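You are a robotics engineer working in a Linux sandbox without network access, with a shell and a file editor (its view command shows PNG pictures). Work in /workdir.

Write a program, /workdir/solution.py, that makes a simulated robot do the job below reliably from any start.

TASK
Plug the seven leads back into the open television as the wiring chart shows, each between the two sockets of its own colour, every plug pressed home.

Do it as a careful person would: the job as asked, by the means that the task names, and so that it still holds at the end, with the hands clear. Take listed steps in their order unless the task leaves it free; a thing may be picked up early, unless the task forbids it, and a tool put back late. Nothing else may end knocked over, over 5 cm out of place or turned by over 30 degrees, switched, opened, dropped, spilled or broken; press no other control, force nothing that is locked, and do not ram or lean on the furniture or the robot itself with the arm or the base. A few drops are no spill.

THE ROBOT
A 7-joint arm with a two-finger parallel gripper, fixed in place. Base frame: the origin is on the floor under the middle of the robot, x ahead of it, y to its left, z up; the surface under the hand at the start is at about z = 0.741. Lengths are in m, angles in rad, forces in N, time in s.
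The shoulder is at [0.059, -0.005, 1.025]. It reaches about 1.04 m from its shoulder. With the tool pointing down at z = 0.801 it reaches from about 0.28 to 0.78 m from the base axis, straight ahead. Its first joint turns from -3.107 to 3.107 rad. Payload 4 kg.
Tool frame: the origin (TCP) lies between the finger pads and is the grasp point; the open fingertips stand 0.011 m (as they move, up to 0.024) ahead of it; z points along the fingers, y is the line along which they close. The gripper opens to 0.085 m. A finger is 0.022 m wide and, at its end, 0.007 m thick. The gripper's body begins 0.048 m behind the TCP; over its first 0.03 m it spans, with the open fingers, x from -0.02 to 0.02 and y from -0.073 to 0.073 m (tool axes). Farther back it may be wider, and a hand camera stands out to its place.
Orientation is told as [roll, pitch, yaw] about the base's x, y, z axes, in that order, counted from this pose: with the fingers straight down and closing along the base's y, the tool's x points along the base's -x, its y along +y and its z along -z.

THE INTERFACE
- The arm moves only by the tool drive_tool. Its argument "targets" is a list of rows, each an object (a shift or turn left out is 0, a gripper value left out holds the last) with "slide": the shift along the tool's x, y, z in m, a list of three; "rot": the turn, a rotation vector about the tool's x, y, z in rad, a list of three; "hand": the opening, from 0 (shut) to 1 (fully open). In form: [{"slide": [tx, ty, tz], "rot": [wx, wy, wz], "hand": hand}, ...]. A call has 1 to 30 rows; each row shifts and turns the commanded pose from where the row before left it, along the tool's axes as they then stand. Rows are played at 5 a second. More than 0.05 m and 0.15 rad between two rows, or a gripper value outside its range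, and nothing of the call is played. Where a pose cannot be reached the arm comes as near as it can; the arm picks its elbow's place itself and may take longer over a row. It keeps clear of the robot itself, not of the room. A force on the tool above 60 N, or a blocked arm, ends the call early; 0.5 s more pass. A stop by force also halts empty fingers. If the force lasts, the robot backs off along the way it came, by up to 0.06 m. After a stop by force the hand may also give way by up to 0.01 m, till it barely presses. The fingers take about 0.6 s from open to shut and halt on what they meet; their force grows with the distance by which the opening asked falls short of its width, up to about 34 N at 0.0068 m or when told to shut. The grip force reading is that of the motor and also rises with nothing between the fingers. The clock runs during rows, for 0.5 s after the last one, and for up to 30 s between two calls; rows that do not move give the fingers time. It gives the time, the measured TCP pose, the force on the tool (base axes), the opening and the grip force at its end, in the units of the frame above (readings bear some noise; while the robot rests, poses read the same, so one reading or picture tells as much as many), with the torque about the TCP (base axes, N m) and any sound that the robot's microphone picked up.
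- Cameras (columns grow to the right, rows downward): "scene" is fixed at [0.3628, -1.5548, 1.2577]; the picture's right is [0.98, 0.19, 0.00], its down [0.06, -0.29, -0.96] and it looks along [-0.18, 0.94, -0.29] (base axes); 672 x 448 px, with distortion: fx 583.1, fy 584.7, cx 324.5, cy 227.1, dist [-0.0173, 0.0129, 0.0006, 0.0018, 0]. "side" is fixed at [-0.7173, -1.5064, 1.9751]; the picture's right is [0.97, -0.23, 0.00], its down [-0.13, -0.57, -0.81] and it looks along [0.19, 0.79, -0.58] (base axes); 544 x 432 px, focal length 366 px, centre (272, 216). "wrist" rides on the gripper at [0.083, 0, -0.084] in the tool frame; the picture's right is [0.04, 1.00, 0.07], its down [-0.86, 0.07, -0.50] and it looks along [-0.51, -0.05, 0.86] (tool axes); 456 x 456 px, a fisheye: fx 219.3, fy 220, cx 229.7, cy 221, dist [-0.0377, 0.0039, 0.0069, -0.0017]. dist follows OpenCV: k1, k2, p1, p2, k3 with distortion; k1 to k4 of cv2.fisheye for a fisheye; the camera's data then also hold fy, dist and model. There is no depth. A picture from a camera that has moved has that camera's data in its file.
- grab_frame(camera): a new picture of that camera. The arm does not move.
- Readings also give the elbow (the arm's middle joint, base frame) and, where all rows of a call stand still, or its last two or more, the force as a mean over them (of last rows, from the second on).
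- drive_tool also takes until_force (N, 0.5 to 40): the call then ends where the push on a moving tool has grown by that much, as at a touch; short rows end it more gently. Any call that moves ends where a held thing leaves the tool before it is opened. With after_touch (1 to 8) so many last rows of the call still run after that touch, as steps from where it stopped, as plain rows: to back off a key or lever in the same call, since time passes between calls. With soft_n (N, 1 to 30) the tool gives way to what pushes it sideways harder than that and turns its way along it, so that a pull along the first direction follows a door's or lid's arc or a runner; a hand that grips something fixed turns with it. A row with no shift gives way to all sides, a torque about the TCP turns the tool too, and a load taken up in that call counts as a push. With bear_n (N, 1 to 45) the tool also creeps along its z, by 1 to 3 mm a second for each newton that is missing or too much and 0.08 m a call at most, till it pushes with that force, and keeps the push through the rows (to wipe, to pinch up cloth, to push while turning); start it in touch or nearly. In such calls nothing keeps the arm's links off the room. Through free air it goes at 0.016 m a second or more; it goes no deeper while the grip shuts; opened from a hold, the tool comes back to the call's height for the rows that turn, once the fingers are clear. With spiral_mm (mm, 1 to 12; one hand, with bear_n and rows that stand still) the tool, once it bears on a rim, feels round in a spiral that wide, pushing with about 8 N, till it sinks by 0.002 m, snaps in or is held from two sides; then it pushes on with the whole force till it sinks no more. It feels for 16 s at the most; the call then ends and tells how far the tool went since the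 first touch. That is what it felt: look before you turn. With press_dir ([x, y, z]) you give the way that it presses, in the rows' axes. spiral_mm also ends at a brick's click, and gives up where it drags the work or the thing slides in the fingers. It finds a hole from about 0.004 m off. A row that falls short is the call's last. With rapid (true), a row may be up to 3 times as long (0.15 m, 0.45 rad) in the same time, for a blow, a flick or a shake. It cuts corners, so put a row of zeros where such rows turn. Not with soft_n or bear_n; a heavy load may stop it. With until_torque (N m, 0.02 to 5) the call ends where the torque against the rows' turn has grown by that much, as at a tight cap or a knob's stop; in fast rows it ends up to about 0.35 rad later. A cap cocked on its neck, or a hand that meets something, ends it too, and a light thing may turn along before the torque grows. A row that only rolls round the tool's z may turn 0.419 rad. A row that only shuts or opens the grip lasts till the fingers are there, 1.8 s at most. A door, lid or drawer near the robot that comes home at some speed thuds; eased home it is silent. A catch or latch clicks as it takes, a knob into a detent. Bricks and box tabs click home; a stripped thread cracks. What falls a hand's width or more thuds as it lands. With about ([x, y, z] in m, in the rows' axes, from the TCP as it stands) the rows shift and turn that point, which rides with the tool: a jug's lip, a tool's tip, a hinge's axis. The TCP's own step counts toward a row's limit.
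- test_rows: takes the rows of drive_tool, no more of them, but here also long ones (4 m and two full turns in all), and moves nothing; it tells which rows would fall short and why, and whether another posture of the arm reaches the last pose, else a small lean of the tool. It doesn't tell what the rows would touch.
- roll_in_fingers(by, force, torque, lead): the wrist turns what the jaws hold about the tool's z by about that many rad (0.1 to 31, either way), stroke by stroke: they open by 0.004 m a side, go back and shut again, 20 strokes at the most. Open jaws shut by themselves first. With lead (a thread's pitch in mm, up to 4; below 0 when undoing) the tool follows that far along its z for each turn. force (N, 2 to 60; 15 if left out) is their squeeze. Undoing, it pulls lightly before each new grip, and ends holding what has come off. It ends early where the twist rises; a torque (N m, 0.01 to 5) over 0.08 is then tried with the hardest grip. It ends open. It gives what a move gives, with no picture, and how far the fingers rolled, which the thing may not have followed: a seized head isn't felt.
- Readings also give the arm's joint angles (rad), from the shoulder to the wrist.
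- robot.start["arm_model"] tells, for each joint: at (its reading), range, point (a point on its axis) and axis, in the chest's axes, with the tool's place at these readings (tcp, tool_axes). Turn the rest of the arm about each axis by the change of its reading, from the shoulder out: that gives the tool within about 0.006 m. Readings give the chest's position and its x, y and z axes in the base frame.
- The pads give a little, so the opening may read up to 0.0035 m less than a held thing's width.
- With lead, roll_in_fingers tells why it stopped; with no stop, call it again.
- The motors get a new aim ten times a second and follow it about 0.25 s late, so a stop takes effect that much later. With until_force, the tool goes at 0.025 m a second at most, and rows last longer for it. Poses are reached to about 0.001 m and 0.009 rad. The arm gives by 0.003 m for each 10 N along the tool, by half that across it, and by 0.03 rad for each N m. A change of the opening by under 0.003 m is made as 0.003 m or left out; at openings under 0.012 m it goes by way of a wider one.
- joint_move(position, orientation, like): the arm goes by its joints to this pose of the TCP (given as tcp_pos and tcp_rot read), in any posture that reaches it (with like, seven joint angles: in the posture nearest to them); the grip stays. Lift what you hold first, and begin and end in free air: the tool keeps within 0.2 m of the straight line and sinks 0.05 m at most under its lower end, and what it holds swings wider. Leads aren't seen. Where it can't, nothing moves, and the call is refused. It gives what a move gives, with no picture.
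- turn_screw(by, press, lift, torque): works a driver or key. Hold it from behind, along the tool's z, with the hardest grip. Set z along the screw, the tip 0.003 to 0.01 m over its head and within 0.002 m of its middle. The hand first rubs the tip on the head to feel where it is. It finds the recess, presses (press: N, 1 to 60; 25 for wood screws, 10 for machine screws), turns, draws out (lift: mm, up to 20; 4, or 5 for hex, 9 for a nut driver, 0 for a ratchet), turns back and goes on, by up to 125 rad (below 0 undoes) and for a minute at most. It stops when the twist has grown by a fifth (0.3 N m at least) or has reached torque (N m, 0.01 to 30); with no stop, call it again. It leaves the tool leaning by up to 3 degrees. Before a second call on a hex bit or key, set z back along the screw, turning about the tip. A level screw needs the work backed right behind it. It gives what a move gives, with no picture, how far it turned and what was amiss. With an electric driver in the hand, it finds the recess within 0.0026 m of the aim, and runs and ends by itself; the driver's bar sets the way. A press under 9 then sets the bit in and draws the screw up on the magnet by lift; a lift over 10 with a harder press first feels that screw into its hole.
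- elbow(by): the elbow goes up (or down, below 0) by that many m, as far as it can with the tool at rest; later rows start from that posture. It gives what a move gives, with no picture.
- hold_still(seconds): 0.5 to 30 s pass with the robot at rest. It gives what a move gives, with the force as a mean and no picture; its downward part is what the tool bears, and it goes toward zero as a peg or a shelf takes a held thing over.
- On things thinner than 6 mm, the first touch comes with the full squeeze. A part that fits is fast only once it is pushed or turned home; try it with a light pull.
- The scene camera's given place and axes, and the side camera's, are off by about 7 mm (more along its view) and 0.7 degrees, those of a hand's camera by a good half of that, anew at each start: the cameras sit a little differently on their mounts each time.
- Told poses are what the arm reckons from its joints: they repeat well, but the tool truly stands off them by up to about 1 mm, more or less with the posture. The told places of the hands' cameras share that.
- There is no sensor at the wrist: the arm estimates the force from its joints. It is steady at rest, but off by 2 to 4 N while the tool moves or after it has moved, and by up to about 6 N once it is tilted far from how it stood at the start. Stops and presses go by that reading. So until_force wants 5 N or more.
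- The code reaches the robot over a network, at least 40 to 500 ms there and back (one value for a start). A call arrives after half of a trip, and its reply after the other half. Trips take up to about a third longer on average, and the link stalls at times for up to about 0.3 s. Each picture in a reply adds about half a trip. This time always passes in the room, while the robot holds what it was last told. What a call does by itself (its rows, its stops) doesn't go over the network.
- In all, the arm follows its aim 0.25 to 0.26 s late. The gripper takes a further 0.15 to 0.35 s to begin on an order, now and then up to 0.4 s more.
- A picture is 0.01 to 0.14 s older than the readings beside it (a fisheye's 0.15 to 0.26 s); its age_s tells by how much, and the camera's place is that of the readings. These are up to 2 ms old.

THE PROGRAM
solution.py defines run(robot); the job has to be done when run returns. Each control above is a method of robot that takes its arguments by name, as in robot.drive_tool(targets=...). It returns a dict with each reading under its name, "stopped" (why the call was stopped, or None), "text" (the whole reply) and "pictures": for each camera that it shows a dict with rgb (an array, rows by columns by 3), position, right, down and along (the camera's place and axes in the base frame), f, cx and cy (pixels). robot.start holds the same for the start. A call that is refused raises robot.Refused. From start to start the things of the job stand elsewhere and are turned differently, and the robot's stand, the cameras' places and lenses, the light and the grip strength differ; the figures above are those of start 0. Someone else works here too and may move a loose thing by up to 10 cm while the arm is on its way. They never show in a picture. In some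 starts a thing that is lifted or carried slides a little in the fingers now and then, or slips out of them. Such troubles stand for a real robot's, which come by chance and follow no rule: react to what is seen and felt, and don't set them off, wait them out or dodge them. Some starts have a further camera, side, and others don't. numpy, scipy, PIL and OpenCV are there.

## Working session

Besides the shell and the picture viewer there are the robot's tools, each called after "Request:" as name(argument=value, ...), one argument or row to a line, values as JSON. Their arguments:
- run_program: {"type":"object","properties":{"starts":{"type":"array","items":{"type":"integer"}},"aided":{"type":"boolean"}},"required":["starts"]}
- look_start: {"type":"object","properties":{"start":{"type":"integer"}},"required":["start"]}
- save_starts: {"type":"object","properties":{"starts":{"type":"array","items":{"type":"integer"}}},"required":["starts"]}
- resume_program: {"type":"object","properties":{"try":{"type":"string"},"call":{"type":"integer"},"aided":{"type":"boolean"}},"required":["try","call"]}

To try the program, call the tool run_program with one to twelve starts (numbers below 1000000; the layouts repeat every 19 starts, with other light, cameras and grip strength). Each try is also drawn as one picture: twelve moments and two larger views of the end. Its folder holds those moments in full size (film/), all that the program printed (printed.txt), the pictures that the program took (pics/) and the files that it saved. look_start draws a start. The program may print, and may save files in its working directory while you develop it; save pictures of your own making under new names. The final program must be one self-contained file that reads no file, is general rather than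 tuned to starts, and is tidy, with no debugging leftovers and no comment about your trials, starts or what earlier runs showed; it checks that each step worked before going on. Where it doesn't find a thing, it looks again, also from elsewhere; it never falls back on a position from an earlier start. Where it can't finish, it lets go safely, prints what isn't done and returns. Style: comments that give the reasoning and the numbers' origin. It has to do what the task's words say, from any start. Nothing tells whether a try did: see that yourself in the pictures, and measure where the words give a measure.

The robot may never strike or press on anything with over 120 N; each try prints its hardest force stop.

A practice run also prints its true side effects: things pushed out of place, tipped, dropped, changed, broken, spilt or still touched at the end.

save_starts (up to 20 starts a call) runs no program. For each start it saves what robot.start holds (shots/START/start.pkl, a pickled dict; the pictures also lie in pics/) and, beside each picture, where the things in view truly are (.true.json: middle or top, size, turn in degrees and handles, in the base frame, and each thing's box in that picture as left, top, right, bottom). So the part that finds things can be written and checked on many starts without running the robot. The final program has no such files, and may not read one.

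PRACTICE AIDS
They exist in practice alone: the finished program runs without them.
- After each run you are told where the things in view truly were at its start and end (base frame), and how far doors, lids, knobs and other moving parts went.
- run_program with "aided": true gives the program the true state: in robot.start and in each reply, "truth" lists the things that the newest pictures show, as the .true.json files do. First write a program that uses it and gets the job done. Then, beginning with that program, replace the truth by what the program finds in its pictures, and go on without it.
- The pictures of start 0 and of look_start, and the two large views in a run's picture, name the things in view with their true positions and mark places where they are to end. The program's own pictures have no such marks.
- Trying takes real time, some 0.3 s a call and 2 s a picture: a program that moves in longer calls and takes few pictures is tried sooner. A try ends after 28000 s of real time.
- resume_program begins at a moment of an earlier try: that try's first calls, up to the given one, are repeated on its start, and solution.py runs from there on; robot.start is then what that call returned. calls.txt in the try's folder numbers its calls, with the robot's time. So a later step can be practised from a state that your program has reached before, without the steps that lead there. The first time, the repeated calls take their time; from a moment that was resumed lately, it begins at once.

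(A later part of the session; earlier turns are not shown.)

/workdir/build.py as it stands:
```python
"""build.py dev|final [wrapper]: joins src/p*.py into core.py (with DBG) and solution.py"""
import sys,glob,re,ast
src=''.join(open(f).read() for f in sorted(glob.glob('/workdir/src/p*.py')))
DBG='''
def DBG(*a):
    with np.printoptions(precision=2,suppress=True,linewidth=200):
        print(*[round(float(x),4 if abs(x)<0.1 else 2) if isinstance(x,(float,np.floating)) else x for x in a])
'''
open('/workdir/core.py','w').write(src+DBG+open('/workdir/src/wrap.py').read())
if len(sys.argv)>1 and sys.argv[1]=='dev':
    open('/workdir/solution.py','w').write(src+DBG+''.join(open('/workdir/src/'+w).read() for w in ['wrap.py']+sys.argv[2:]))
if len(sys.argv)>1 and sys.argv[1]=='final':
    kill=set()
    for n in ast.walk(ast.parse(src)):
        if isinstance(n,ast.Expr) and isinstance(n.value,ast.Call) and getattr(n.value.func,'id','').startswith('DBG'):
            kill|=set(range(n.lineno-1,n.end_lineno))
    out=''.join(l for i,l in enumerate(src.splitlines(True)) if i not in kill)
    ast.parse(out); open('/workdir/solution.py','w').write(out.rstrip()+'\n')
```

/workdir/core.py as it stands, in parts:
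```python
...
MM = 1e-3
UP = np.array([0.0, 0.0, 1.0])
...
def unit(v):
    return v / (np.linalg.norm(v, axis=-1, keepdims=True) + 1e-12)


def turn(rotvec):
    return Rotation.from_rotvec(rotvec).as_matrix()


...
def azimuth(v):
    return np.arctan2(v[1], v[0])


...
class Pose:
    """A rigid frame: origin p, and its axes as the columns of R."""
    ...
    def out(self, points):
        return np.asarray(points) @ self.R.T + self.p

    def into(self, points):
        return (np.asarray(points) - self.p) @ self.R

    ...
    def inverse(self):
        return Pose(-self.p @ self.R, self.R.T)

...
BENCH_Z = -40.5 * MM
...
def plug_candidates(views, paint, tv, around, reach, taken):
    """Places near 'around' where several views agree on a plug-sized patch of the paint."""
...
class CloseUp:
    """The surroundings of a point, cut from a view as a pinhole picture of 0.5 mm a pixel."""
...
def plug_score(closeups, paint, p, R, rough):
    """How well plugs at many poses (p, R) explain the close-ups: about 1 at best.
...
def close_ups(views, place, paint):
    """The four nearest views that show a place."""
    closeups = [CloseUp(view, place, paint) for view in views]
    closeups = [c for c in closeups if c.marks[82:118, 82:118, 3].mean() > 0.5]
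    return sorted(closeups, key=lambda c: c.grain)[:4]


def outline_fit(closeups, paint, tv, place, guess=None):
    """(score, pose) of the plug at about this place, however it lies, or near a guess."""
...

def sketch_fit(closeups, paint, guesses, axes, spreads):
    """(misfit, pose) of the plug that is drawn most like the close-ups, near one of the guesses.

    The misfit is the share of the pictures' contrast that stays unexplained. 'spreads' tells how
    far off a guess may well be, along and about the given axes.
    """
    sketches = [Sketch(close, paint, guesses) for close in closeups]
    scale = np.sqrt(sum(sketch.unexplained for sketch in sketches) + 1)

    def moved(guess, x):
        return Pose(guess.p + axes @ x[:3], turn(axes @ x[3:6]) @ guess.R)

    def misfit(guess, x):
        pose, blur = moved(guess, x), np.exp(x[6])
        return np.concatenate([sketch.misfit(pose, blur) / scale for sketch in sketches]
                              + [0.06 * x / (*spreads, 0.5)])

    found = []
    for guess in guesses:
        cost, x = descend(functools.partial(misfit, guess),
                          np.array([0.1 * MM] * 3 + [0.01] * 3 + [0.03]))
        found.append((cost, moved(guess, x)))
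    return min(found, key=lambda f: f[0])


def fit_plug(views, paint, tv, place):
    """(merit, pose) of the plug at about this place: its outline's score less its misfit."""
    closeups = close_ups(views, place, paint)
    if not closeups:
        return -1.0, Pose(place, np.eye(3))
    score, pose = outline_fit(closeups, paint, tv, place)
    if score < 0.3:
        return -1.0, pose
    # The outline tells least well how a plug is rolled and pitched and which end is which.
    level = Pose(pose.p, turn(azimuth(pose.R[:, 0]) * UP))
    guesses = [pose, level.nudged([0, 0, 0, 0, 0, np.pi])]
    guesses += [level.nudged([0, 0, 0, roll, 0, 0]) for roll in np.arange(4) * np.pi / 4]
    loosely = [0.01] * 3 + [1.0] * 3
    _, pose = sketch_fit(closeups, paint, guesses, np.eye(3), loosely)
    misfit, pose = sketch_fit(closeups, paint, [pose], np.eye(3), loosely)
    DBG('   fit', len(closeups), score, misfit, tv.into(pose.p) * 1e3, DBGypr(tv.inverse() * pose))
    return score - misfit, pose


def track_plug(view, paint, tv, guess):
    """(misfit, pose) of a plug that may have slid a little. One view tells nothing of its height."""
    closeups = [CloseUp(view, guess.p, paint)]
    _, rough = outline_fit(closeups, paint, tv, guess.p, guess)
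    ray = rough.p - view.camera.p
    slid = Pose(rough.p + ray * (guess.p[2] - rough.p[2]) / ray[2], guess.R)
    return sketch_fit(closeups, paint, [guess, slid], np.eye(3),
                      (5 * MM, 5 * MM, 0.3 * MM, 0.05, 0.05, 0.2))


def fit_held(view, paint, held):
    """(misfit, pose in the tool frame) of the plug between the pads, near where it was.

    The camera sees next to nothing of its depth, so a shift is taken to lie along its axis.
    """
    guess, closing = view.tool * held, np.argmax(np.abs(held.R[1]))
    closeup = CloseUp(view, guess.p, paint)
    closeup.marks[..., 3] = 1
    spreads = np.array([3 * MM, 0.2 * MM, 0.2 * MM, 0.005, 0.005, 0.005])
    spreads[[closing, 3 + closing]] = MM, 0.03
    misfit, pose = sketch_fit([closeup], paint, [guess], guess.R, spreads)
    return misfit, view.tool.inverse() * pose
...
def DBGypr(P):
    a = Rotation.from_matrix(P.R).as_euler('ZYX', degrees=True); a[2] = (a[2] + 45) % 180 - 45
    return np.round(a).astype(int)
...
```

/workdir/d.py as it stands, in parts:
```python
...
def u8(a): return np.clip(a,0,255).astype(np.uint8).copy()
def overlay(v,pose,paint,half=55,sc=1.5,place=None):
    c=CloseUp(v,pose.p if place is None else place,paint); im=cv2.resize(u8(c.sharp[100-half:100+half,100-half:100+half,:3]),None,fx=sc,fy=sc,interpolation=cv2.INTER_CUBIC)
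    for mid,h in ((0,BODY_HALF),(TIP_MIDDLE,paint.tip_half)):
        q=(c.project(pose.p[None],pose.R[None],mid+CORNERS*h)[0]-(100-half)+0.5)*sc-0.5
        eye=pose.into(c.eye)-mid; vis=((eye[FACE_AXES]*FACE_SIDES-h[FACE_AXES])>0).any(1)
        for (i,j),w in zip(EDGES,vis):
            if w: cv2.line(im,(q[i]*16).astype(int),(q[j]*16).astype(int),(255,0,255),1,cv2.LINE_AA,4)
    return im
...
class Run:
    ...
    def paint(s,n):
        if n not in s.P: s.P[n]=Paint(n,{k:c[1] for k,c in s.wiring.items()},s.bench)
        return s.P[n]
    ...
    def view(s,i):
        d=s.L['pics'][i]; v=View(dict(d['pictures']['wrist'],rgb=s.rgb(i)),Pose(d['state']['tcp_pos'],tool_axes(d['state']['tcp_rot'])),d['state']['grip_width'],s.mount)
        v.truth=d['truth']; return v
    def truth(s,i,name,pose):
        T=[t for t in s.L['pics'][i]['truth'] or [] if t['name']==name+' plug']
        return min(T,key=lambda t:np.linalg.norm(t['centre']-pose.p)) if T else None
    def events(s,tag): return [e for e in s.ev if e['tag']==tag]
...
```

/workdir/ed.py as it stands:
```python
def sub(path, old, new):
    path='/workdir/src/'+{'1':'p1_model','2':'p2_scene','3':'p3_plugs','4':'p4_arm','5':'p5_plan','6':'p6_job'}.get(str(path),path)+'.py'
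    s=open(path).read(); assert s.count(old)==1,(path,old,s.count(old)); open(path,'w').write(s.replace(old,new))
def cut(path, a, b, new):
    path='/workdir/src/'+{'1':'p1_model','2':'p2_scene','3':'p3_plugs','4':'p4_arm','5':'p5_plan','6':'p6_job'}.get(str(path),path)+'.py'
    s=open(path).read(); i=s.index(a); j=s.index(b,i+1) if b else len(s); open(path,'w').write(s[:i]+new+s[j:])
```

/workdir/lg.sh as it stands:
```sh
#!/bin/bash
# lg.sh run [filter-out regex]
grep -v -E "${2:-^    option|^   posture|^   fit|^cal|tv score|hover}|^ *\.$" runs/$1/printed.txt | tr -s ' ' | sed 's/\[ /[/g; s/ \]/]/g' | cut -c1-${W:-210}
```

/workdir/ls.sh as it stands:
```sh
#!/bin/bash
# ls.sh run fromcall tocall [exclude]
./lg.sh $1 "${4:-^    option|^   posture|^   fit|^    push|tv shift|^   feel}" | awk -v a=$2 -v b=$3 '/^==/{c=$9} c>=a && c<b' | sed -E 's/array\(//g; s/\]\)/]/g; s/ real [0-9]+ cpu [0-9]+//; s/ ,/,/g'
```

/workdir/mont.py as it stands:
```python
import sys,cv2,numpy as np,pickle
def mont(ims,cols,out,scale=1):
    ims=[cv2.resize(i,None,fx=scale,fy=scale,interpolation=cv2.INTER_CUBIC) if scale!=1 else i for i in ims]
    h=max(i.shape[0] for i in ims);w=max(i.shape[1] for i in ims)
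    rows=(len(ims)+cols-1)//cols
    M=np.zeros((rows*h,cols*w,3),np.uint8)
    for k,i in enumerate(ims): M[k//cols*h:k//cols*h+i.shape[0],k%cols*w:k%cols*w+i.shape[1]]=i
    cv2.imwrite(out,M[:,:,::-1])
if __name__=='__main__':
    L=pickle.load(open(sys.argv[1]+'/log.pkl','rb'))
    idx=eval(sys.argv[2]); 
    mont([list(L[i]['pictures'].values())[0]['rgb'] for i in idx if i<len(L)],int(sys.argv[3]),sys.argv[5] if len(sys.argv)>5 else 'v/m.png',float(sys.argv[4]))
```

View /workdir/v/m.png

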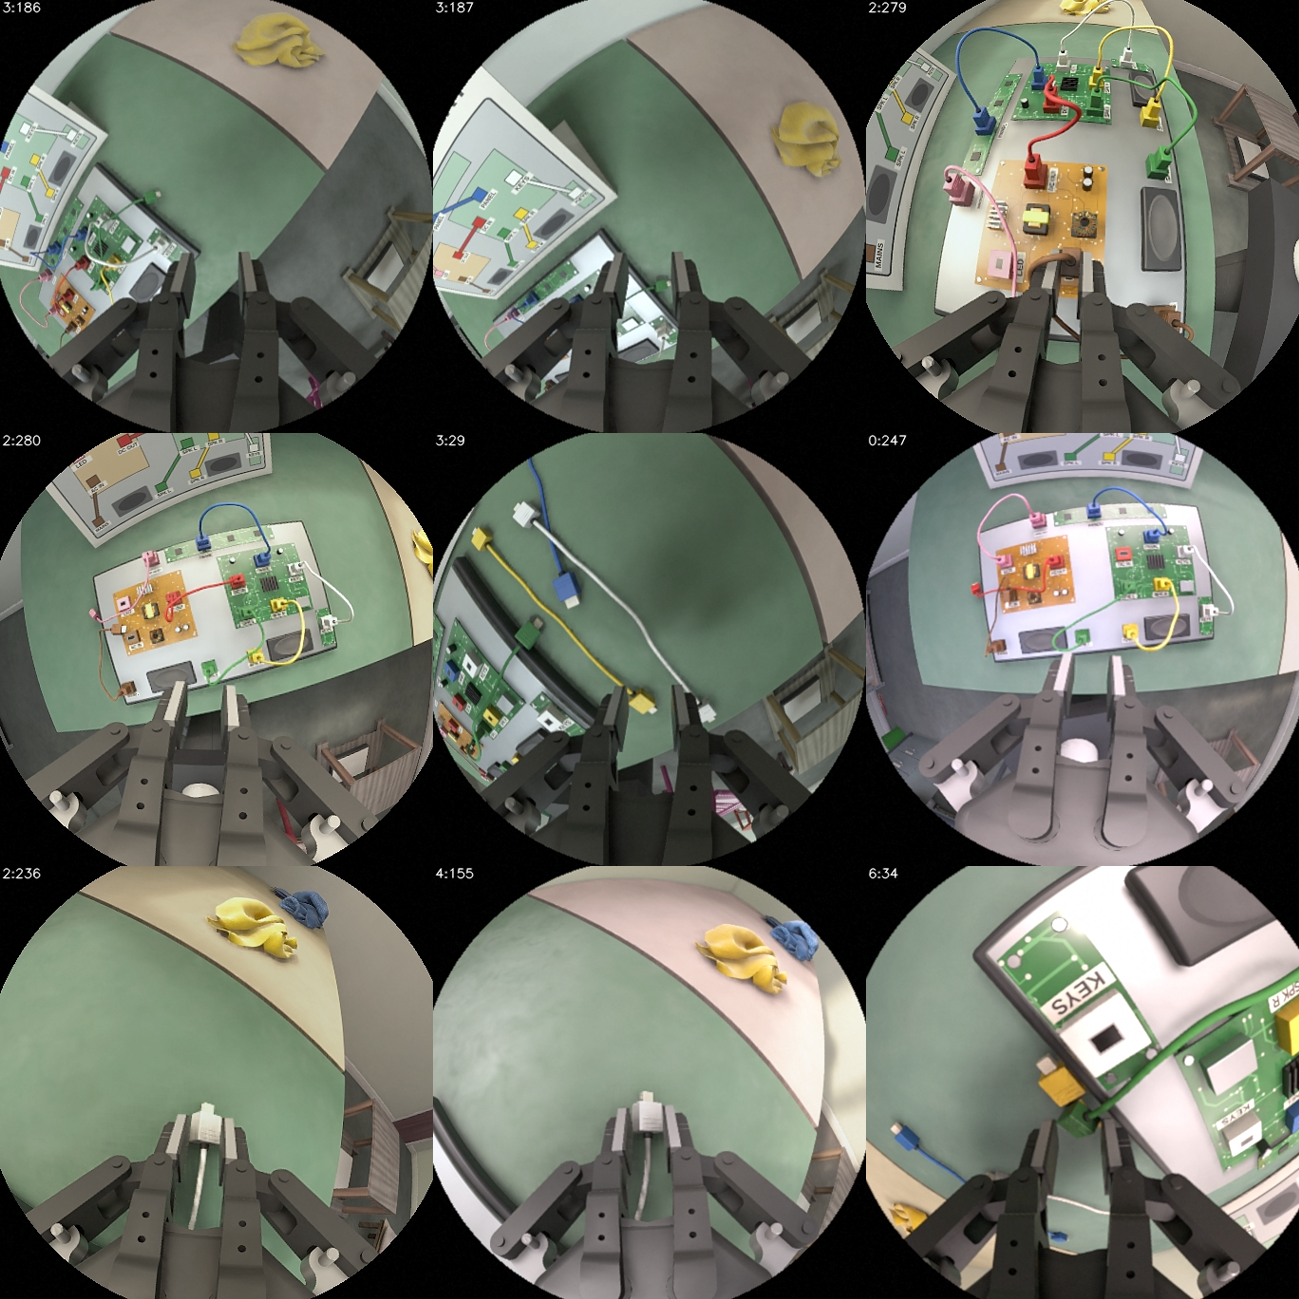

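```bash
cd /workdir && cat > t18.py <<'EOF'
from d import *
import core
# all inspections / spots without result
for s in eval(sys.argv[2]):
    r=Run(f'{sys.argv[1]}_start{s}')
    for e in r.events('inspect'):
        t=r.truth(e['pic'],e['name'],e['found'][0] if e['found'] else e['guess'])
        if not e['found']: print(s,e['pic'],e['n'],e['name'],'none; guess',(r.tv.into(e['guess'].p)*1e3).round(),'true',t and (r.tv.into(t['centre'])*1e3).round(),t and t.get('tilt'))
        elif t:
            q=e['found'][0]; d=t['centre']-q.out((0.004,0,0)); dt=t.get('tilt',0)-np.degrees(np.arccos(-q.R[2,0]))
            if 0.1>np.linalg.norm(d)>0.0022 or (abs(dt)>5 and np.linalg.norm(d)<0.1): print(s,e['pic'],e['n'],e['name'],'off',(d*1e3).round(1),round(dt),(r.tv.into(q.p)*1e3).round(1))
    print(s,'tv tilt',(r.tv.R[:2,2]*1e3).round(1),'bench by tv',round(r.tv.p[2]+BENCH_Z,4),'true',np.mean([t['centre'][2] for t in r.L['start']['truth'] if 'plug' in t['name']]).round(4)-0.006)
EOF
python3 t18.py 011 "range(7)"; X='^    option|^   posture|^    push|tv shift|^   feel|level|near 0.02';  W=180 ./ls.sh 011_start3 195 284 "$X";  W=180 ./ls.sh 011_start0 339 406 "$X"; W=180 ./ls.sh 011_start0 1334 1366 "$X"
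```

```text
0 55 3 red off [ 5.1  8.6 -5.5] -73 [ 23.8 229.1 -21.8]
0 tv tilt [ 1.3 -0.1] bench by tv 0.7419 true 0.741
1 tv tilt [ 2. -2.] bench by tv 0.7447 true 0.744
2 39 3 green off [-0.8  4.   0.7] -8 [ -11.4 -237.7  -27.7]
2 164 3 brown none; guess [120. 256. -35.] true [124. 257. -35.] 90
2 206 3 brown off [0.2 0.2 0.5] -6 [160.8 387.9 -34.5]
2 tv tilt [ 0.7 -0.8] bench by tv 0.7312 true 0.731
3 31 3 green none; guess [  -4. -247.  -28.] true [  -5. -235.  -29.] 46
3 31 3 blue off [-0.8  1.8 -1.4] 11 [  -1.7 -294.4  -32.3]
3 44 3 green none; guess [  -5. -221.  -25.] true [  -1. -234.  -28.] 63
3 tv tilt [-0.3  1.2] bench by tv 0.7325 true 0.733
4 15 3 green off [-0.1  0.5 -5.3] 0 [176.4 405.9 -34.5]
4 15 3 pink off [ 0.5  1.3 -4.8] 0 [197.1 354.  -34.5]
4 39 3 red off [ 0.7  0.3 -4.4] 0 [144.6 287.1 -34.5]
4 47 3 brown off [ 0.4  0.6 -4.6] 0 [ -3.6 265.3 -34.5]
4 81 3 blue off [ 7.3 -0.8  1.2] -9 [  63.2 -279.7  -26.9]
4 105 3 pink off [ 0.5  1.1 -4.8] 0 [197.1 354.2 -34.5]
4 122 3 brown off [-0.1  0.4 -3. ] 0 [202.7 134.1 -34.5]
4 tv tilt [ 1.2 -8.7] bench by tv 0.7463 true 0.7441
5 126 3 brown none; guess [-160.  350.  -31.] true [-99. 193.   6.] 4
5 tv tilt [1.  1.7] bench by tv 0.7303 true 0.7312
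6 22 3 green off [ 1.4 -0.6  2.7] -7 [ -34.  -239.4  -30.9]
6 26 3 green off [ 1.2 -0.9  1.6] -6 [ -33.8 -239.   -29.7]
6 30 3 green off [ 1.1 -0.9  1.3] -6 [ -33.7 -239.   -29.4]
6 38 3 green off [ 1.4 -0.2  2.1] -7 [ -45.4 -254.1  -32.5]
6 62 3 brown none; guess [107. 278. -35.] true [110. 278. -35.] 90
6 156 3 brown none; guess [-131.  349.  -30.] true [-98. 192.   5.] 2
6 177 3 brown none; guess [ 70. 153.  37.] true [-98. 192.   5.] 2
6 242 3 brown none; guess [-22. 108. -10.] true [-98. 192.   5.] 2
6 255 3 brown none; guess [-22. 108. -10.] true [-98. 192.   5.] 2
6 278 3 brown off [ -0.9  12.6 -20.2] -81 [-94.7 184.2  26.1]
6 tv tilt [ 0.3 -2.2] bench by tv 0.7356 true 0.736
== green 1 t 363.9 pic 28 call 195
 fit 3 0.59 0.51 [-2.53 -228.94 -19.18] [103 -2 -4]
 fit 1 0.34 0.39 [103.95 -143.44 35.19] [112 0 1]
 fit 3 0.31 0.55 [-7.25 -166.3 -5.52] [4 4 2]
 seen green 3 [[-4.1, -246.9, -27.8]] [] []
 fit 3 0.91 0.45 [-1.71 -294.43 -32.27] [153 11 4]
 seen blue 3 [[-1.8, -292.9, -34.5], [-1.7, -294.4, -32.3]] [[153, 11, 4]] ['TRUE-est [1.4 1.7 1.] tilt 90']
green lead: its plug is not where it was expected
== green 1 t 379.2 pic 32 call 207
 fit 4 0.69 0.47 [-4.9 -221.17 -25.32] [-69 72 22]
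 fit 4 0.35 0.45 [56.48 -56.98 -5.3] [30 -6 1]
 fit 4 0.35 0.66 [-105.7 -194.64 4.76] [-174 -9 -28]
 fit 4 0.46 0.55 [51.96 -157.77 5.55] [-176 -2 125]
 fit 3 0.43 0.47 [-6.21 -226.2 -29.93] [-71 42 7]
 fit 3 0.37 0.56 [-4.9 -165.53 -8.03] [8 10 27]
 fit 2 0.33 0.62 [-9.43 -111.09 12.99] [-51 38 -12]
 seen green 3 [[-4.9, -221.2, -25.3]] [] []
green lead: its plug is not where it was expected
== green 1 t 459.1 pic 45 call 250
 fit 4 0.62 0.55 [0.26 -226.01 -25.6] [98 -23 -6]
 fit 4 0.36 0.75 [-101.64 -189.95 -3.35] [-25 2 3]
 fit 4 0.35 0.46 [55.89 -56.11 -5.16] [27 -6 2]
 fit 4 0.49 0.58 [47.49 -154.44 2.22] [2 -13 52]
green lead: its plug is not to be seen
== red 1 t 669.4 pic 52 call 339
 fit 3 0.62 0.44 [23.83 229.14 -21.78] [-109 -12 -4]
 seen red 3 [[30., 262., -22.6], [23.8, 229.1, -21.8]] [[-109, -12, -4]] ['TRUE-est [-10.9 1. -3.2] tilt 29']
 plan 9.07 plug [24 229] socket [30 -48] w 18 slant 33 g 3.21 lean [0.5 -0.] lying None yaw 1.91 orbit 3.15
 near 0 0.57 [0.66 0.77 0.02] [-88 -14 -3] False [0.14 0.06 -0.19] TRUE-est [-7.8 -0.4 -3.8] tilt 29
 near 0 0.51 [0.29 -0.01 0.] [-87 -15 -1] False [-0.08 -0.24 -0.09] TRUE-est [-7.9 -0.8 -3.8] tilt 29
 width 0.0129 wanted 0.018 [-0.6 -0.3 2.1]
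 width now 0.0129
 plan none
 withdrew True [-1.1 -1.3 0.2]
red lead: the pads did not close flat on its plug
== red 1 t 725.4 pic 60 call 372
 fit 4 0.54 0.49 [21.36 226.74 -17.02] [-116 -1 14]
 fit 4 0.67 0.55 [27.65 -48.18 0.07] [-178 0 -39]
 fit 4 0.42 0.46 [27.75 57.95 -2.39] [-89 1 -2]
red lead: its plug is not to be seen
== brown 1 t 2613.8 pic 247 call 1334
 fit 4 0.53 0.33 [-97.1 189.28 -6.96] [87 -15 -8]
 fit 4 0.61 0.54 [-11.6 146.38 10.77] [164 18 91]
 fit 4 0.46 0.42 [-22.9 108.04 -8.95] [179 3 -4]
 fit 4 0.33 0.6 [64.16 130.81 -5.88] [-96 -1 37]
brown lead: its plug is not to be seen
```

```bash
cd /workdir && cat > t19.py <<'EOF'
from d import *
# per push: lateral force along lean vs vertical force, from raw calls (baseline: mean force in free air just before)
rows=[]
for s in eval(sys.argv[2]):
    r=Run(f'{sys.argv[1]}_start{s}'); C=r.L['calls']
    for e in r.events('pushed'):
        j=e['call']-1; i=j
        while C[i][1].get('targets')==1: i-=1
        lean=-e['top'].R[:,2]*(1,1,0); sl=np.degrees(np.arcsin(np.linalg.norm(lean))); u=unit(lean); B=np.array([u,np.cross(UP,u),UP]).T
        f0=np.array(C[i-1][2]['ft_force']); p0=np.array(C[i-1][2]['tcp_pos'])*(1,1,0)+e['top'].p*UP
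        tr=np.array([[*((C[k][2]['tcp_pos']-p0)@B*1e3),*((C[k][2]['ft_force']-f0)@B)] for k in range(i,j)])
        rows.append((s,e['pic'],sl,e['snapped'],tr))
ok=[x for x in rows if x[3] and len(x[4])<10]
for lo,hi in ((15,23),(23,30),(30,40),(40,70)):
    T=np.array([x[4][:5] for x in ok if lo<=x[2]<hi and len(x[4])>=5]); print(lo,hi,len(T))
    for c,n in ((0,'x'),(2,'z'),(3,'Fx'),(4,'Fy'),(5,'Fz')): print('  ',n,T[...,c].mean(0).round(1),'sd',T[...,c].std(0).round(1))
for s,pic,sl,sn,tr in rows:
    if not sn or len(tr)>=10: print(s,pic,round(sl),sn,' '.join('%.1f/%.1f:%d,%d,%d'%(t[0],-t[2],t[3],t[4],t[5]) for t in tr[[k for k in (0,2,4,6,8,11) if k<len(tr)]]))
EOF
python3 t19.py 011 "range(7)"
```

```text
15 23 11
   x [-0.1 -0.1 -0.1 -0.1 -0. ] sd [0.7 0.7 0.6 0.7 0.7]
   z [-1.  -1.4 -1.9 -3.  -4.1] sd [0.2 0.3 0.7 0.7 1.2]
   Fx [-0.8 -0.8 -0.6 -0.4 -0.9] sd [1.5 1.9 2.1 2.2 2.5]
   Fy [-0.2 -0.   0.1 -0.1  0.1] sd [1.1 1.2 1.7 2.3 2.7]
   Fz [ 5.   8.9 12.  14.  15.2] sd [1.6 2.1 2.1 2.3 2.6]
23 30 27
   x [-0.3 -0.3 -0.2 -0.3 -0.2] sd [1.1 1.1 1.  1.  1. ]
   z [-1.1 -1.6 -2.1 -2.8 -4.1] sd [0.3 0.5 0.7 1.1 1.5]
   Fx [-0.8 -0.4  0.1  0.3 -0.2] sd [1.4 1.5 1.9 1.8 2.2]
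   Fy [-0.3 -0.1 -0.2  0.1  0.2] sd [0.9 0.9 1.1 1.2 1.1]
   Fz [ 4.9  7.7 10.4 12.4 13.8] sd [1.2 1.4 1.7 2.4 3.1]
30 40 18
   x [-0.2 -0.1 -0.1 -0.2 -0.2] sd [0.7 0.7 0.6 0.6 0.6]
   z [-1.1 -1.6 -2.1 -3.1 -4.1] sd [0.3 0.3 0.5 0.7 1.2]
   Fx [-0.5 -0.4  0.3  0.6  0.4] sd [1.1 1.4 1.6 1.5 2.1]
   Fy [-0.3 -0.6 -0.7 -0.7 -1. ] sd [1.5 1.4 1.6 2.  2.3]
   Fz [ 5.3  8.3 11.  13.2 15.3] sd [1.3 1.8 1.8 1.7 2.5]
40 70 21
   x [0.1 0.1 0.1 0.1 0.1] sd [0.6 0.6 0.7 0.7 0.7]
   z [-1.2 -1.7 -2.3 -3.2 -4.5] sd [0.3 0.3 0.6 0.7 1.6]
   Fx [-0.3  0.3  0.9  1.8  1.7] sd [1.2 1.5 1.8 2.3 2.4]
   Fy [0.  0.2 0.  0.2 0.2] sd [1.3 1.3 1.6 1.6 1.7]
   Fz [ 4.8  7.9 10.7 13.2 14. ] sd [1.2 1.3 1.4 1.4 3. ]
0 174 32 True -0.5/1.0:0,0,6 -0.5/2.0:3,0,15 -1.4/4.1:4,0,18 -2.6/4.8:4,-1,24 -3.0/5.3:2,-1,32 -2.7/8.3:3,-1,38
0 246 59 False 3.7/1.2:2,1,6 3.9/1.4:4,2,13 5.6/2.8:7,2,20
1 37 32 False 1.0/0.9:3,0,4 1.1/1.9:6,0,12 0.4/2.4:7,-1,16 -1.2/3.5:6,0,21
1 37 32 False 0.6/1.1:1,0,5 0.7/1.9:4,0,11 0.3/2.1:7,0,18 -1.6/3.7:5,0,21
1 69 27 False 0.3/1.0:1,-2,5 0.5/1.4:3,-2,10 0.4/1.5:7,-4,18 0.0/1.8:7,-5,22 -2.1/2.7:6,-5,27
1 69 27 False -1.5/1.5:1,0,4 -1.4/1.6:5,-1,12 -1.1/1.8:10,-1,18 -1.5/2.2:10,-2,23 -1.3/9.9:7,-3,17 -1.2/10.0:10,-4,26
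1 105 47 True 0.6/0.9:1,0,5 0.8/1.0:4,0,11 0.1/1.4:5,-2,18 -0.0/1.8:7,-2,23 -0.6/4.9:6,-2,25
1 129 27 False -0.9/1.6:2,0,4 -1.1/2.3:6,0,12 -2.0/2.8:5,0,16 -2.5/3.2:6,-1,19 -3.5/4.1:6,0,24
2 75 35 False 0.7/0.9:0,-1,6 0.8/1.8:4,-2,13 0.7/3.1:6,-1,16 0.7/4.1:6,-1,21 0.0/4.7:7,-1,26 -1.2/5.8:8,-3,34
2 133 27 False -1.3/1.0:0,-1,3 -1.1/1.7:2,0,10 -1.4/3.1:4,0,17 -1.7/3.8:4,0,24 -2.7/4.6:5,0,31
2 187 66 False 0.9/2.6:0,0,5 1.0/2.8:1,0,14 1.3/3.0:0,0,23 1.8/3.1:2,0,29 4.5/7.2:8,0,30
3 19 29 False -1.4/1.1:-2,0,5 -1.3/2.0:-2,0,14 -1.1/4.1:-3,-1,17 -0.9/6.0:-3,-2,22 -0.7/6.6:-5,-1,27 -0.6/9.4:-4,-1,33
3 27 46 False -0.0/1.2:-1,0,4 0.1/2.2:0,0,11 0.4/3.6:0,1,18 0.9/4.8:0,1,25 1.2/6.9:1,0,29 1.0/11.2:0,0,34
4 93 27 False -0.1/1.2:-4,0,2 -0.0/2.7:-2,0,8 0.3/3.5:0,-1,14 -0.0/4.8:3,-3,22 0.1/6.2:5,-4,27 0.3/6.6:8,-6,37
4 109 24 True -0.1/0.8:0,-1,4 -0.4/2.2:-1,-1,9 -0.3/2.6:-2,-1,15 -0.1/3.9:-2,-1,19 0.4/5.0:-2,0,25
4 147 27 False 0.4/0.9:0,-1,4 0.4/0.9:0,-1,10 0.5/0.9:-1,0,16 0.7/1.0:-2,0,22 0.6/1.1:-1,0,28 0.9/1.3:-3,2,37
5 19 28 False -0.3/1.2:0,-1,6 -0.3/1.6:0,-1,11 0.0/2.2:-1,-1,20 -0.0/2.4:0,-1,26 0.5/4.3:0,-1,31 1.9/12.4:2,0,27
5 84 27 True -0.7/1.3:-1,0,4 -0.6/3.0:0,1,8 -0.3/3.6:2,0,14 -0.4/6.1:4,0,18 -0.3/6.6:5,1,23 0.2/7.8:10,2,32
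5 92 62 False -0.8/1.0:0,0,4 -1.0/1.8:0,2,10 -1.3/3.7:1,2,14 -0.8/5.0:1,4,19 -0.1/6.6:0,5,23 0.1/7.5:1,7,32
6 44 43 False -0.1/1.4:0,0,5 0.0/3.1:1,0,9 -0.2/6.0:2,0,12 0.0/6.1:2,0,23 0.1/6.2:1,0,33
6 98 49 False -0.3/1.0:0,1,6 -0.4/2.9:0,3,11 -0.3/3.7:2,2,19 -0.6/6.1:1,1,22 -0.5/6.2:0,1,33
6 130 27 False 0.9/0.9:1,0,6 0.5/1.8:4,1,12 -0.1/2.5:3,1,20 -1.1/3.2:3,1,25
6 130 27 False -2.6/0.9:1,1,6 -2.7/1.0:4,2,15 -3.1/1.2:4,1,23 -4.7/1.9:3,1,28
```

```bash
cd /workdir && cat > t20.py <<'EOF'
from d import *
import core
core.DBG=lambda *a:None
ims=[]
for s,pics,n,pl in [(0,range(53,56),'red',(20,238,-27)),(3,range(29,32),'green',(-5,-235,-29)),(3,range(42,45),'green',(-1,-234,-28)),(4,range(79,82),'blue',(63,-280,-27)),(6,range(20,23),'green',(-34,-239,-30)),(0,range(248,257),'brown',(-12,146,10)),(6,range(154,157),'brown',(-131,349,-30))]:
    r=Run(f'011_start{s}'); vs=[r.view(i) for i in pics]; P=r.paint(n); place=r.tv.out(np.array(pl)*MM)
    c=plug_candidates(vs,P,r.tv,place,(0.04,0.04),[]); m,q=fit_plug(vs,P,r.tv,c[0] if c else place); print(s,n,len(c),round(m,2),(r.tv.into(q.p)*1e3).round(),DBGypr(r.tv.inverse()*q))
    vs=sorted(vs,key=lambda v:np.linalg.norm(v.camera.p-place))[:3]
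    for v in vs: ims.append(cv2.resize(u8(CloseUp(v,place,P).sharp[35:165,35:165,:3]),None,fx=1.4,fy=1.4))
    for v in vs: ims.append(overlay(v,q,P,65,1.4,place))
mont(ims,6,'v/m.png',1)
EOF
python3 t20.py
```

```text
0 red 1 0.18 [ 23. 229. -22.] [-116  -12  -16]
3 green 2 0.1 [  -3. -229.  -19.] [103  -1  -4]
3 green 2 -0.13 [  -4. -232.  -28.] [102   5  -2]
4 blue 1 0.16 [  63. -280.  -27.] [-95  40   1]
6 green 3 0.28 [ -34. -239.  -31.] [-68  21  -5]
0 brown 3 0.05 [-12. 146.  11.] [164  18  90]
6 brown 1 -1.0 [-134.  361.  -30.] [52 -5 54]
```

View /workdir/v/m.png

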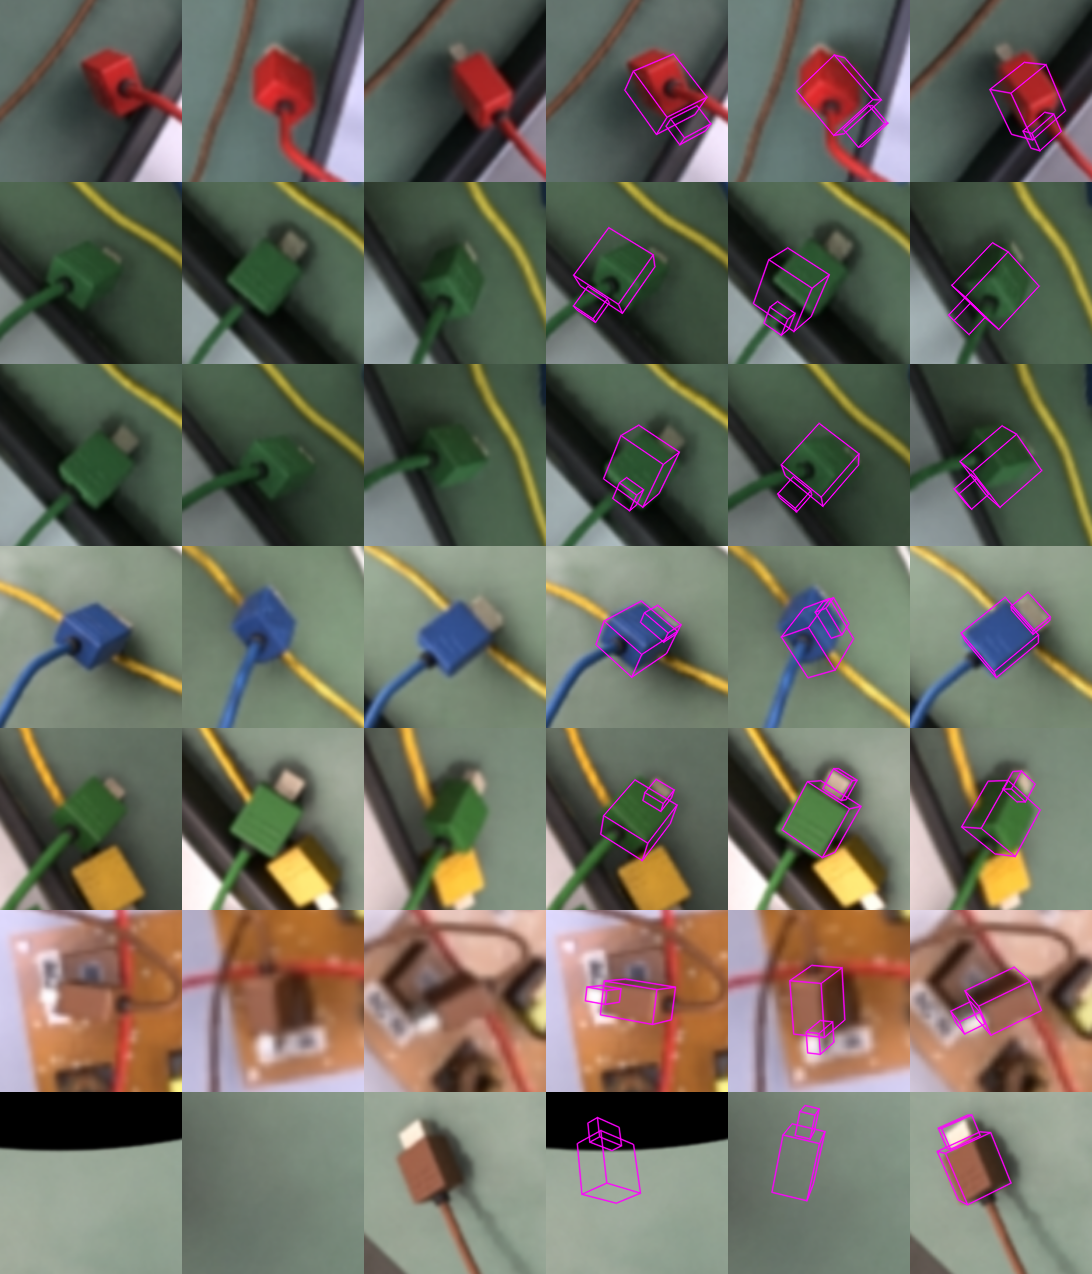

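```bash
cd /workdir && cp -r src src_v2 && python3 - <<'EOF'
from ed import *
cut(3,"def fit_plug(",None,'''def fit_plug(views, paint, tv, place):
    """(merit, pose) of the plug at about this place: its outline's score less its misfit."""
    closeups = close_ups(views, place, paint)
    if len(closeups) < 2:
        return -1.0, Pose(place, np.eye(3))
    score, pose = outline_fit(closeups, paint, tv, place)
    if score < 0.3:
        return -1.0, pose
    # The outline tells least well how a plug is rolled and pitched and which end is which:
    # likely ways to lie are tried first, and all others if none of those fits.
    level, loosely = Pose(pose.p, turn(azimuth(pose.R[:, 0]) * UP)), [0.01] * 3 + [1.0] * 3
    for yaws, pitches in (((0,), (0,)), ((0, 180), (10, 50))):
        angles = list(itertools.product(yaws, pitches, (0, 45, 90, 135))) + [(180, 0, 0)]
        guesses = [level * Pose(np.zeros(3), R)
                   for R in Rotation.from_euler('ZYX', angles, degrees=True).as_matrix()]
        _, pose = sketch_fit(closeups, paint, [pose] + guesses, np.eye(3), loosely)
        misfit, pose = sketch_fit(closeups, paint, [pose], np.eye(3), loosely)
        if misfit < 0.27:
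            break
    DBG('   fit', len(closeups), score, misfit, tv.into(pose.p) * 1e3, DBGypr(tv.inverse() * pose))
    return score - misfit, pose


def refit(view, closeup, paint, guesses, axes, spreads):
    """As sketch_fit, from one view. That tells next to nothing of depth, so of all shifts
    that look alike only the likeliest is allowed: the one square to the ray, in units of spread.
    """
    ray = unit((guesses[0].p - view.camera.p) @ axes / spreads[:3])
    shifts = axes * spreads[:3] @ (np.eye(3) - np.outer(ray, ray)) / spreads[:3]
    return sketch_fit([closeup], paint, guesses, axes, spreads, shifts)


def track_plug(view, paint, tv, guess):
    """(misfit, pose) of a plug that may have slid or rolled a little on the ground."""
    closeup = CloseUp(view, guess.p, paint)
    _, rough = outline_fit([closeup], paint, tv, guess.p, guess)
    spreads = np.array([5 * MM, 5 * MM, 2 * MM, 0.1, 0.1, 0.2])
    ray = unit((rough.p - view.camera.p) / spreads[:3])
    slid = rough.p + ray * spreads[:3] * (ray @ ((guess.p - rough.p) / spreads[:3]))
    return refit(view, closeup, paint, [guess, Pose(slid, guess.R), Pose(slid, rough.R)],
                 np.eye(3), spreads)


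def fit_held(view, paint, held):
    """(misfit, pose in the tool frame) of the plug between the pads, near where it was."""
    guess, closing = view.tool * held, np.argmax(np.abs(held.R[1]))
    closeup = CloseUp(view, guess.p, paint)
    closeup.marks[..., 3] = 1
    spreads = np.array([3 * MM, 1.5 * MM, 1.5 * MM, 0.005, 0.005, 0.005])
    spreads[[closing, 3 + closing]] = MM, 0.03
    misfit, pose = refit(view, closeup, paint, [guess], guess.R, spreads)
    return misfit, view.tool.inverse() * pose


''')
sub(3,"def sketch_fit(closeups, paint, guesses, axes, spreads):","def sketch_fit(closeups, paint, guesses, axes, spreads, shifts=np.eye(3)):")
sub(3,"Pose(guess.p + axes @ x[:3]","Pose(guess.p + shifts @ x[:3]")
sub(3,"return sorted(closeups, key=lambda c: c.grain)[:4]","return sorted(closeups, key=lambda c: c.grain)[:5]")
sub(3,"The four nearest","The five nearest")
EOF
python3 build.py; export OMP_NUM_THREADS=1 OPENBLAS_NUM_THREADS=1; sed -i 's/^core.DBG=.*//' t20.py; time python3 t20.py
```

```text
   fit 3 0.62 0.44 [ 24.34 228.9  -21.97] [-103  -12    0]
0 red 1 0.18 [ 24. 229. -22.] [-103  -12    0]
   fit 3 0.61 0.52 [  -2.09 -228.73  -18.69] [105  -1  -3]
3 green 2 0.09 [  -2. -229.  -19.] [105  -1  -3]
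   fit 3 0.44 0.46 [  -4.59 -226.9   -28.91] [-67  43  89]
3 green 2 -0.02 [  -5. -227.  -29.] [-67  43  89]
   fit 3 0.58 0.41 [  63.16 -279.74  -26.75] [-95  40   2]
4 blue 1 0.17 [  63. -280.  -27.] [-95  40   2]
   fit 3 0.71 0.42 [ -34.04 -239.42  -31.09] [-67  21  -4]
6 green 3 0.29 [ -34. -239.  -31.] [-67  21  -4]
   fit 5 0.62 0.53 [-11.78 146.4   10.46] [164  16  91]
0 brown 3 0.09 [-12. 146.  10.] [164  16  91]
6 brown 1 -1.0 [-134.  361.  -30.] [52 -5 54]
real	0m43.059s
user	0m42.461s
sys	0m0.584s
```

```bash
cd /workdir && python3 - <<'EOF'
from d import *
for s in range(7):
    r=Run(f'011_start{s}')
    for e in r.events('inspect'):
        q=e['found'][0] if e['found'] else e['guess']
        T=[r.truth(i,e['name'],q) for i in range(e['pic']-3,e['pic']+1)]
        T=[t for t in T if t and np.linalg.norm(t['centre']-q.p)<0.06]
        if len(T)>1 and np.ptp([t['centre'] for t in T],axis=0).max()>0.0015: print(s,e['pic'],e['name'],[(tuple((r.tv.into(t['centre'])*1e3).round().astype(int).tolist()),t.get('tilt')) for t in T])
EOF
```

```text
2 39 green [((-11, -241, -30), 52), ((-11, -241, -30), 52), ((-11, -241, -30), 52), ((-11, -237, -29), 45)]
3 31 green [((-3, -235, -29), 48), ((-3, -235, -29), 48), ((-3, -235, -29), 48), ((-5, -235, -29), 46)]
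3 44 green [((-5, -235, -29), 46), ((-5, -235, -29), 46), ((-5, -235, -29), 46), ((-1, -234, -28), 63)]
4 81 blue [((62, -284, -28), 42), ((62, -284, -28), 42), ((62, -284, -28), 42), ((70, -283, -28), 41)]
6 134 pink [((98, 259, -20), 69), ((98, 259, -20), 69), ((82, 245, -29), 50), ((82, 245, -29), 50)]
```

```bash
cd /workdir && cat > t21.py <<'EOF'
from d import *
for s,pics,n,pl,a in [(0,range(53,56),'red',None,(80,61,20)),(3,range(29,31),'green',None,(-75,42,0)),(3,range(29,32),'green',None,(-75,42,0)),(3,range(42,44),'green',None,(-70,44,0))]:
    r=Run(f'011_start{s}'); vs=[r.view(i) for i in pics]; P=r.paint(n)
    t=r.truth(pics[0],n,Pose(r.tv.out((0,0.24 if n=='red' else -0.24,0)),np.eye(3))); R=r.tv.R@Rotation.from_euler('ZYX',a,degrees=True).as_matrix()
    q=Pose(t['centre']-R[:,0]*0.002,R); cl=close_ups(vs,q.p,P)
    c=plug_candidates(vs,P,r.tv,q.p,(0.04,0.04),[]); print('cand',((c-q.p)*1e3).round())
    sc,q1=outline_fit(cl,P,r.tv,q.p,q); print(n,sc,(r.tv.into(q1.p)*1e3).round(),DBGypr(r.tv.inverse()*q1))
    m,q2=sketch_fit(cl,P,[q],np.eye(3),[0.01]*3+[1.]*3); m,q2=sketch_fit(cl,P,[q2],np.eye(3),[0.01]*3+[1.]*3); print('   sk',m,plug_score(cl,P,q2.p[None],q2.R[None],False),(r.tv.into(q2.p)*1e3).round(),DBGypr(r.tv.inverse()*q2))
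EOF
python3 t21.py
```

```text
cand [[-0. -3.  2.]]
red 0.3577129623511772 [ 26. 234. -22.] [45 50 21]
   sk 0.5138030940566354 [0.2897] [ 26. 234. -24.] [82 48 15]
cand [[  3.   1.  -5.]
 [-22.  34.  41.]
 [ 28.  45.  41.]]
green 0.6471399068832397 [  -4. -232.  -28.] [-84  36  -2]
   sk 0.5902327470695921 [0.5946] [  -4. -233.  -27.] [-84  46   1]
cand [[ -0.   0.   5.]
 [-48.  27.  41.]]
green 0.6029527059286358 [  -4. -233.  -27.] [-81  50   3]
   sk 0.5782300311701407 [0.5078] [  -5. -233.  -28.] [-83  46   1]
cand [[  0.  -0.  -5.]
 [-22.  34.  41.]
 [ 27.  48.  41.]]
green 0.614188015460968 [  -6. -232.  -26.] [-85  47   0]
   sk 0.5322796356026824 [0.4812] [  -6. -234.  -26.] [-88  42   2]
```

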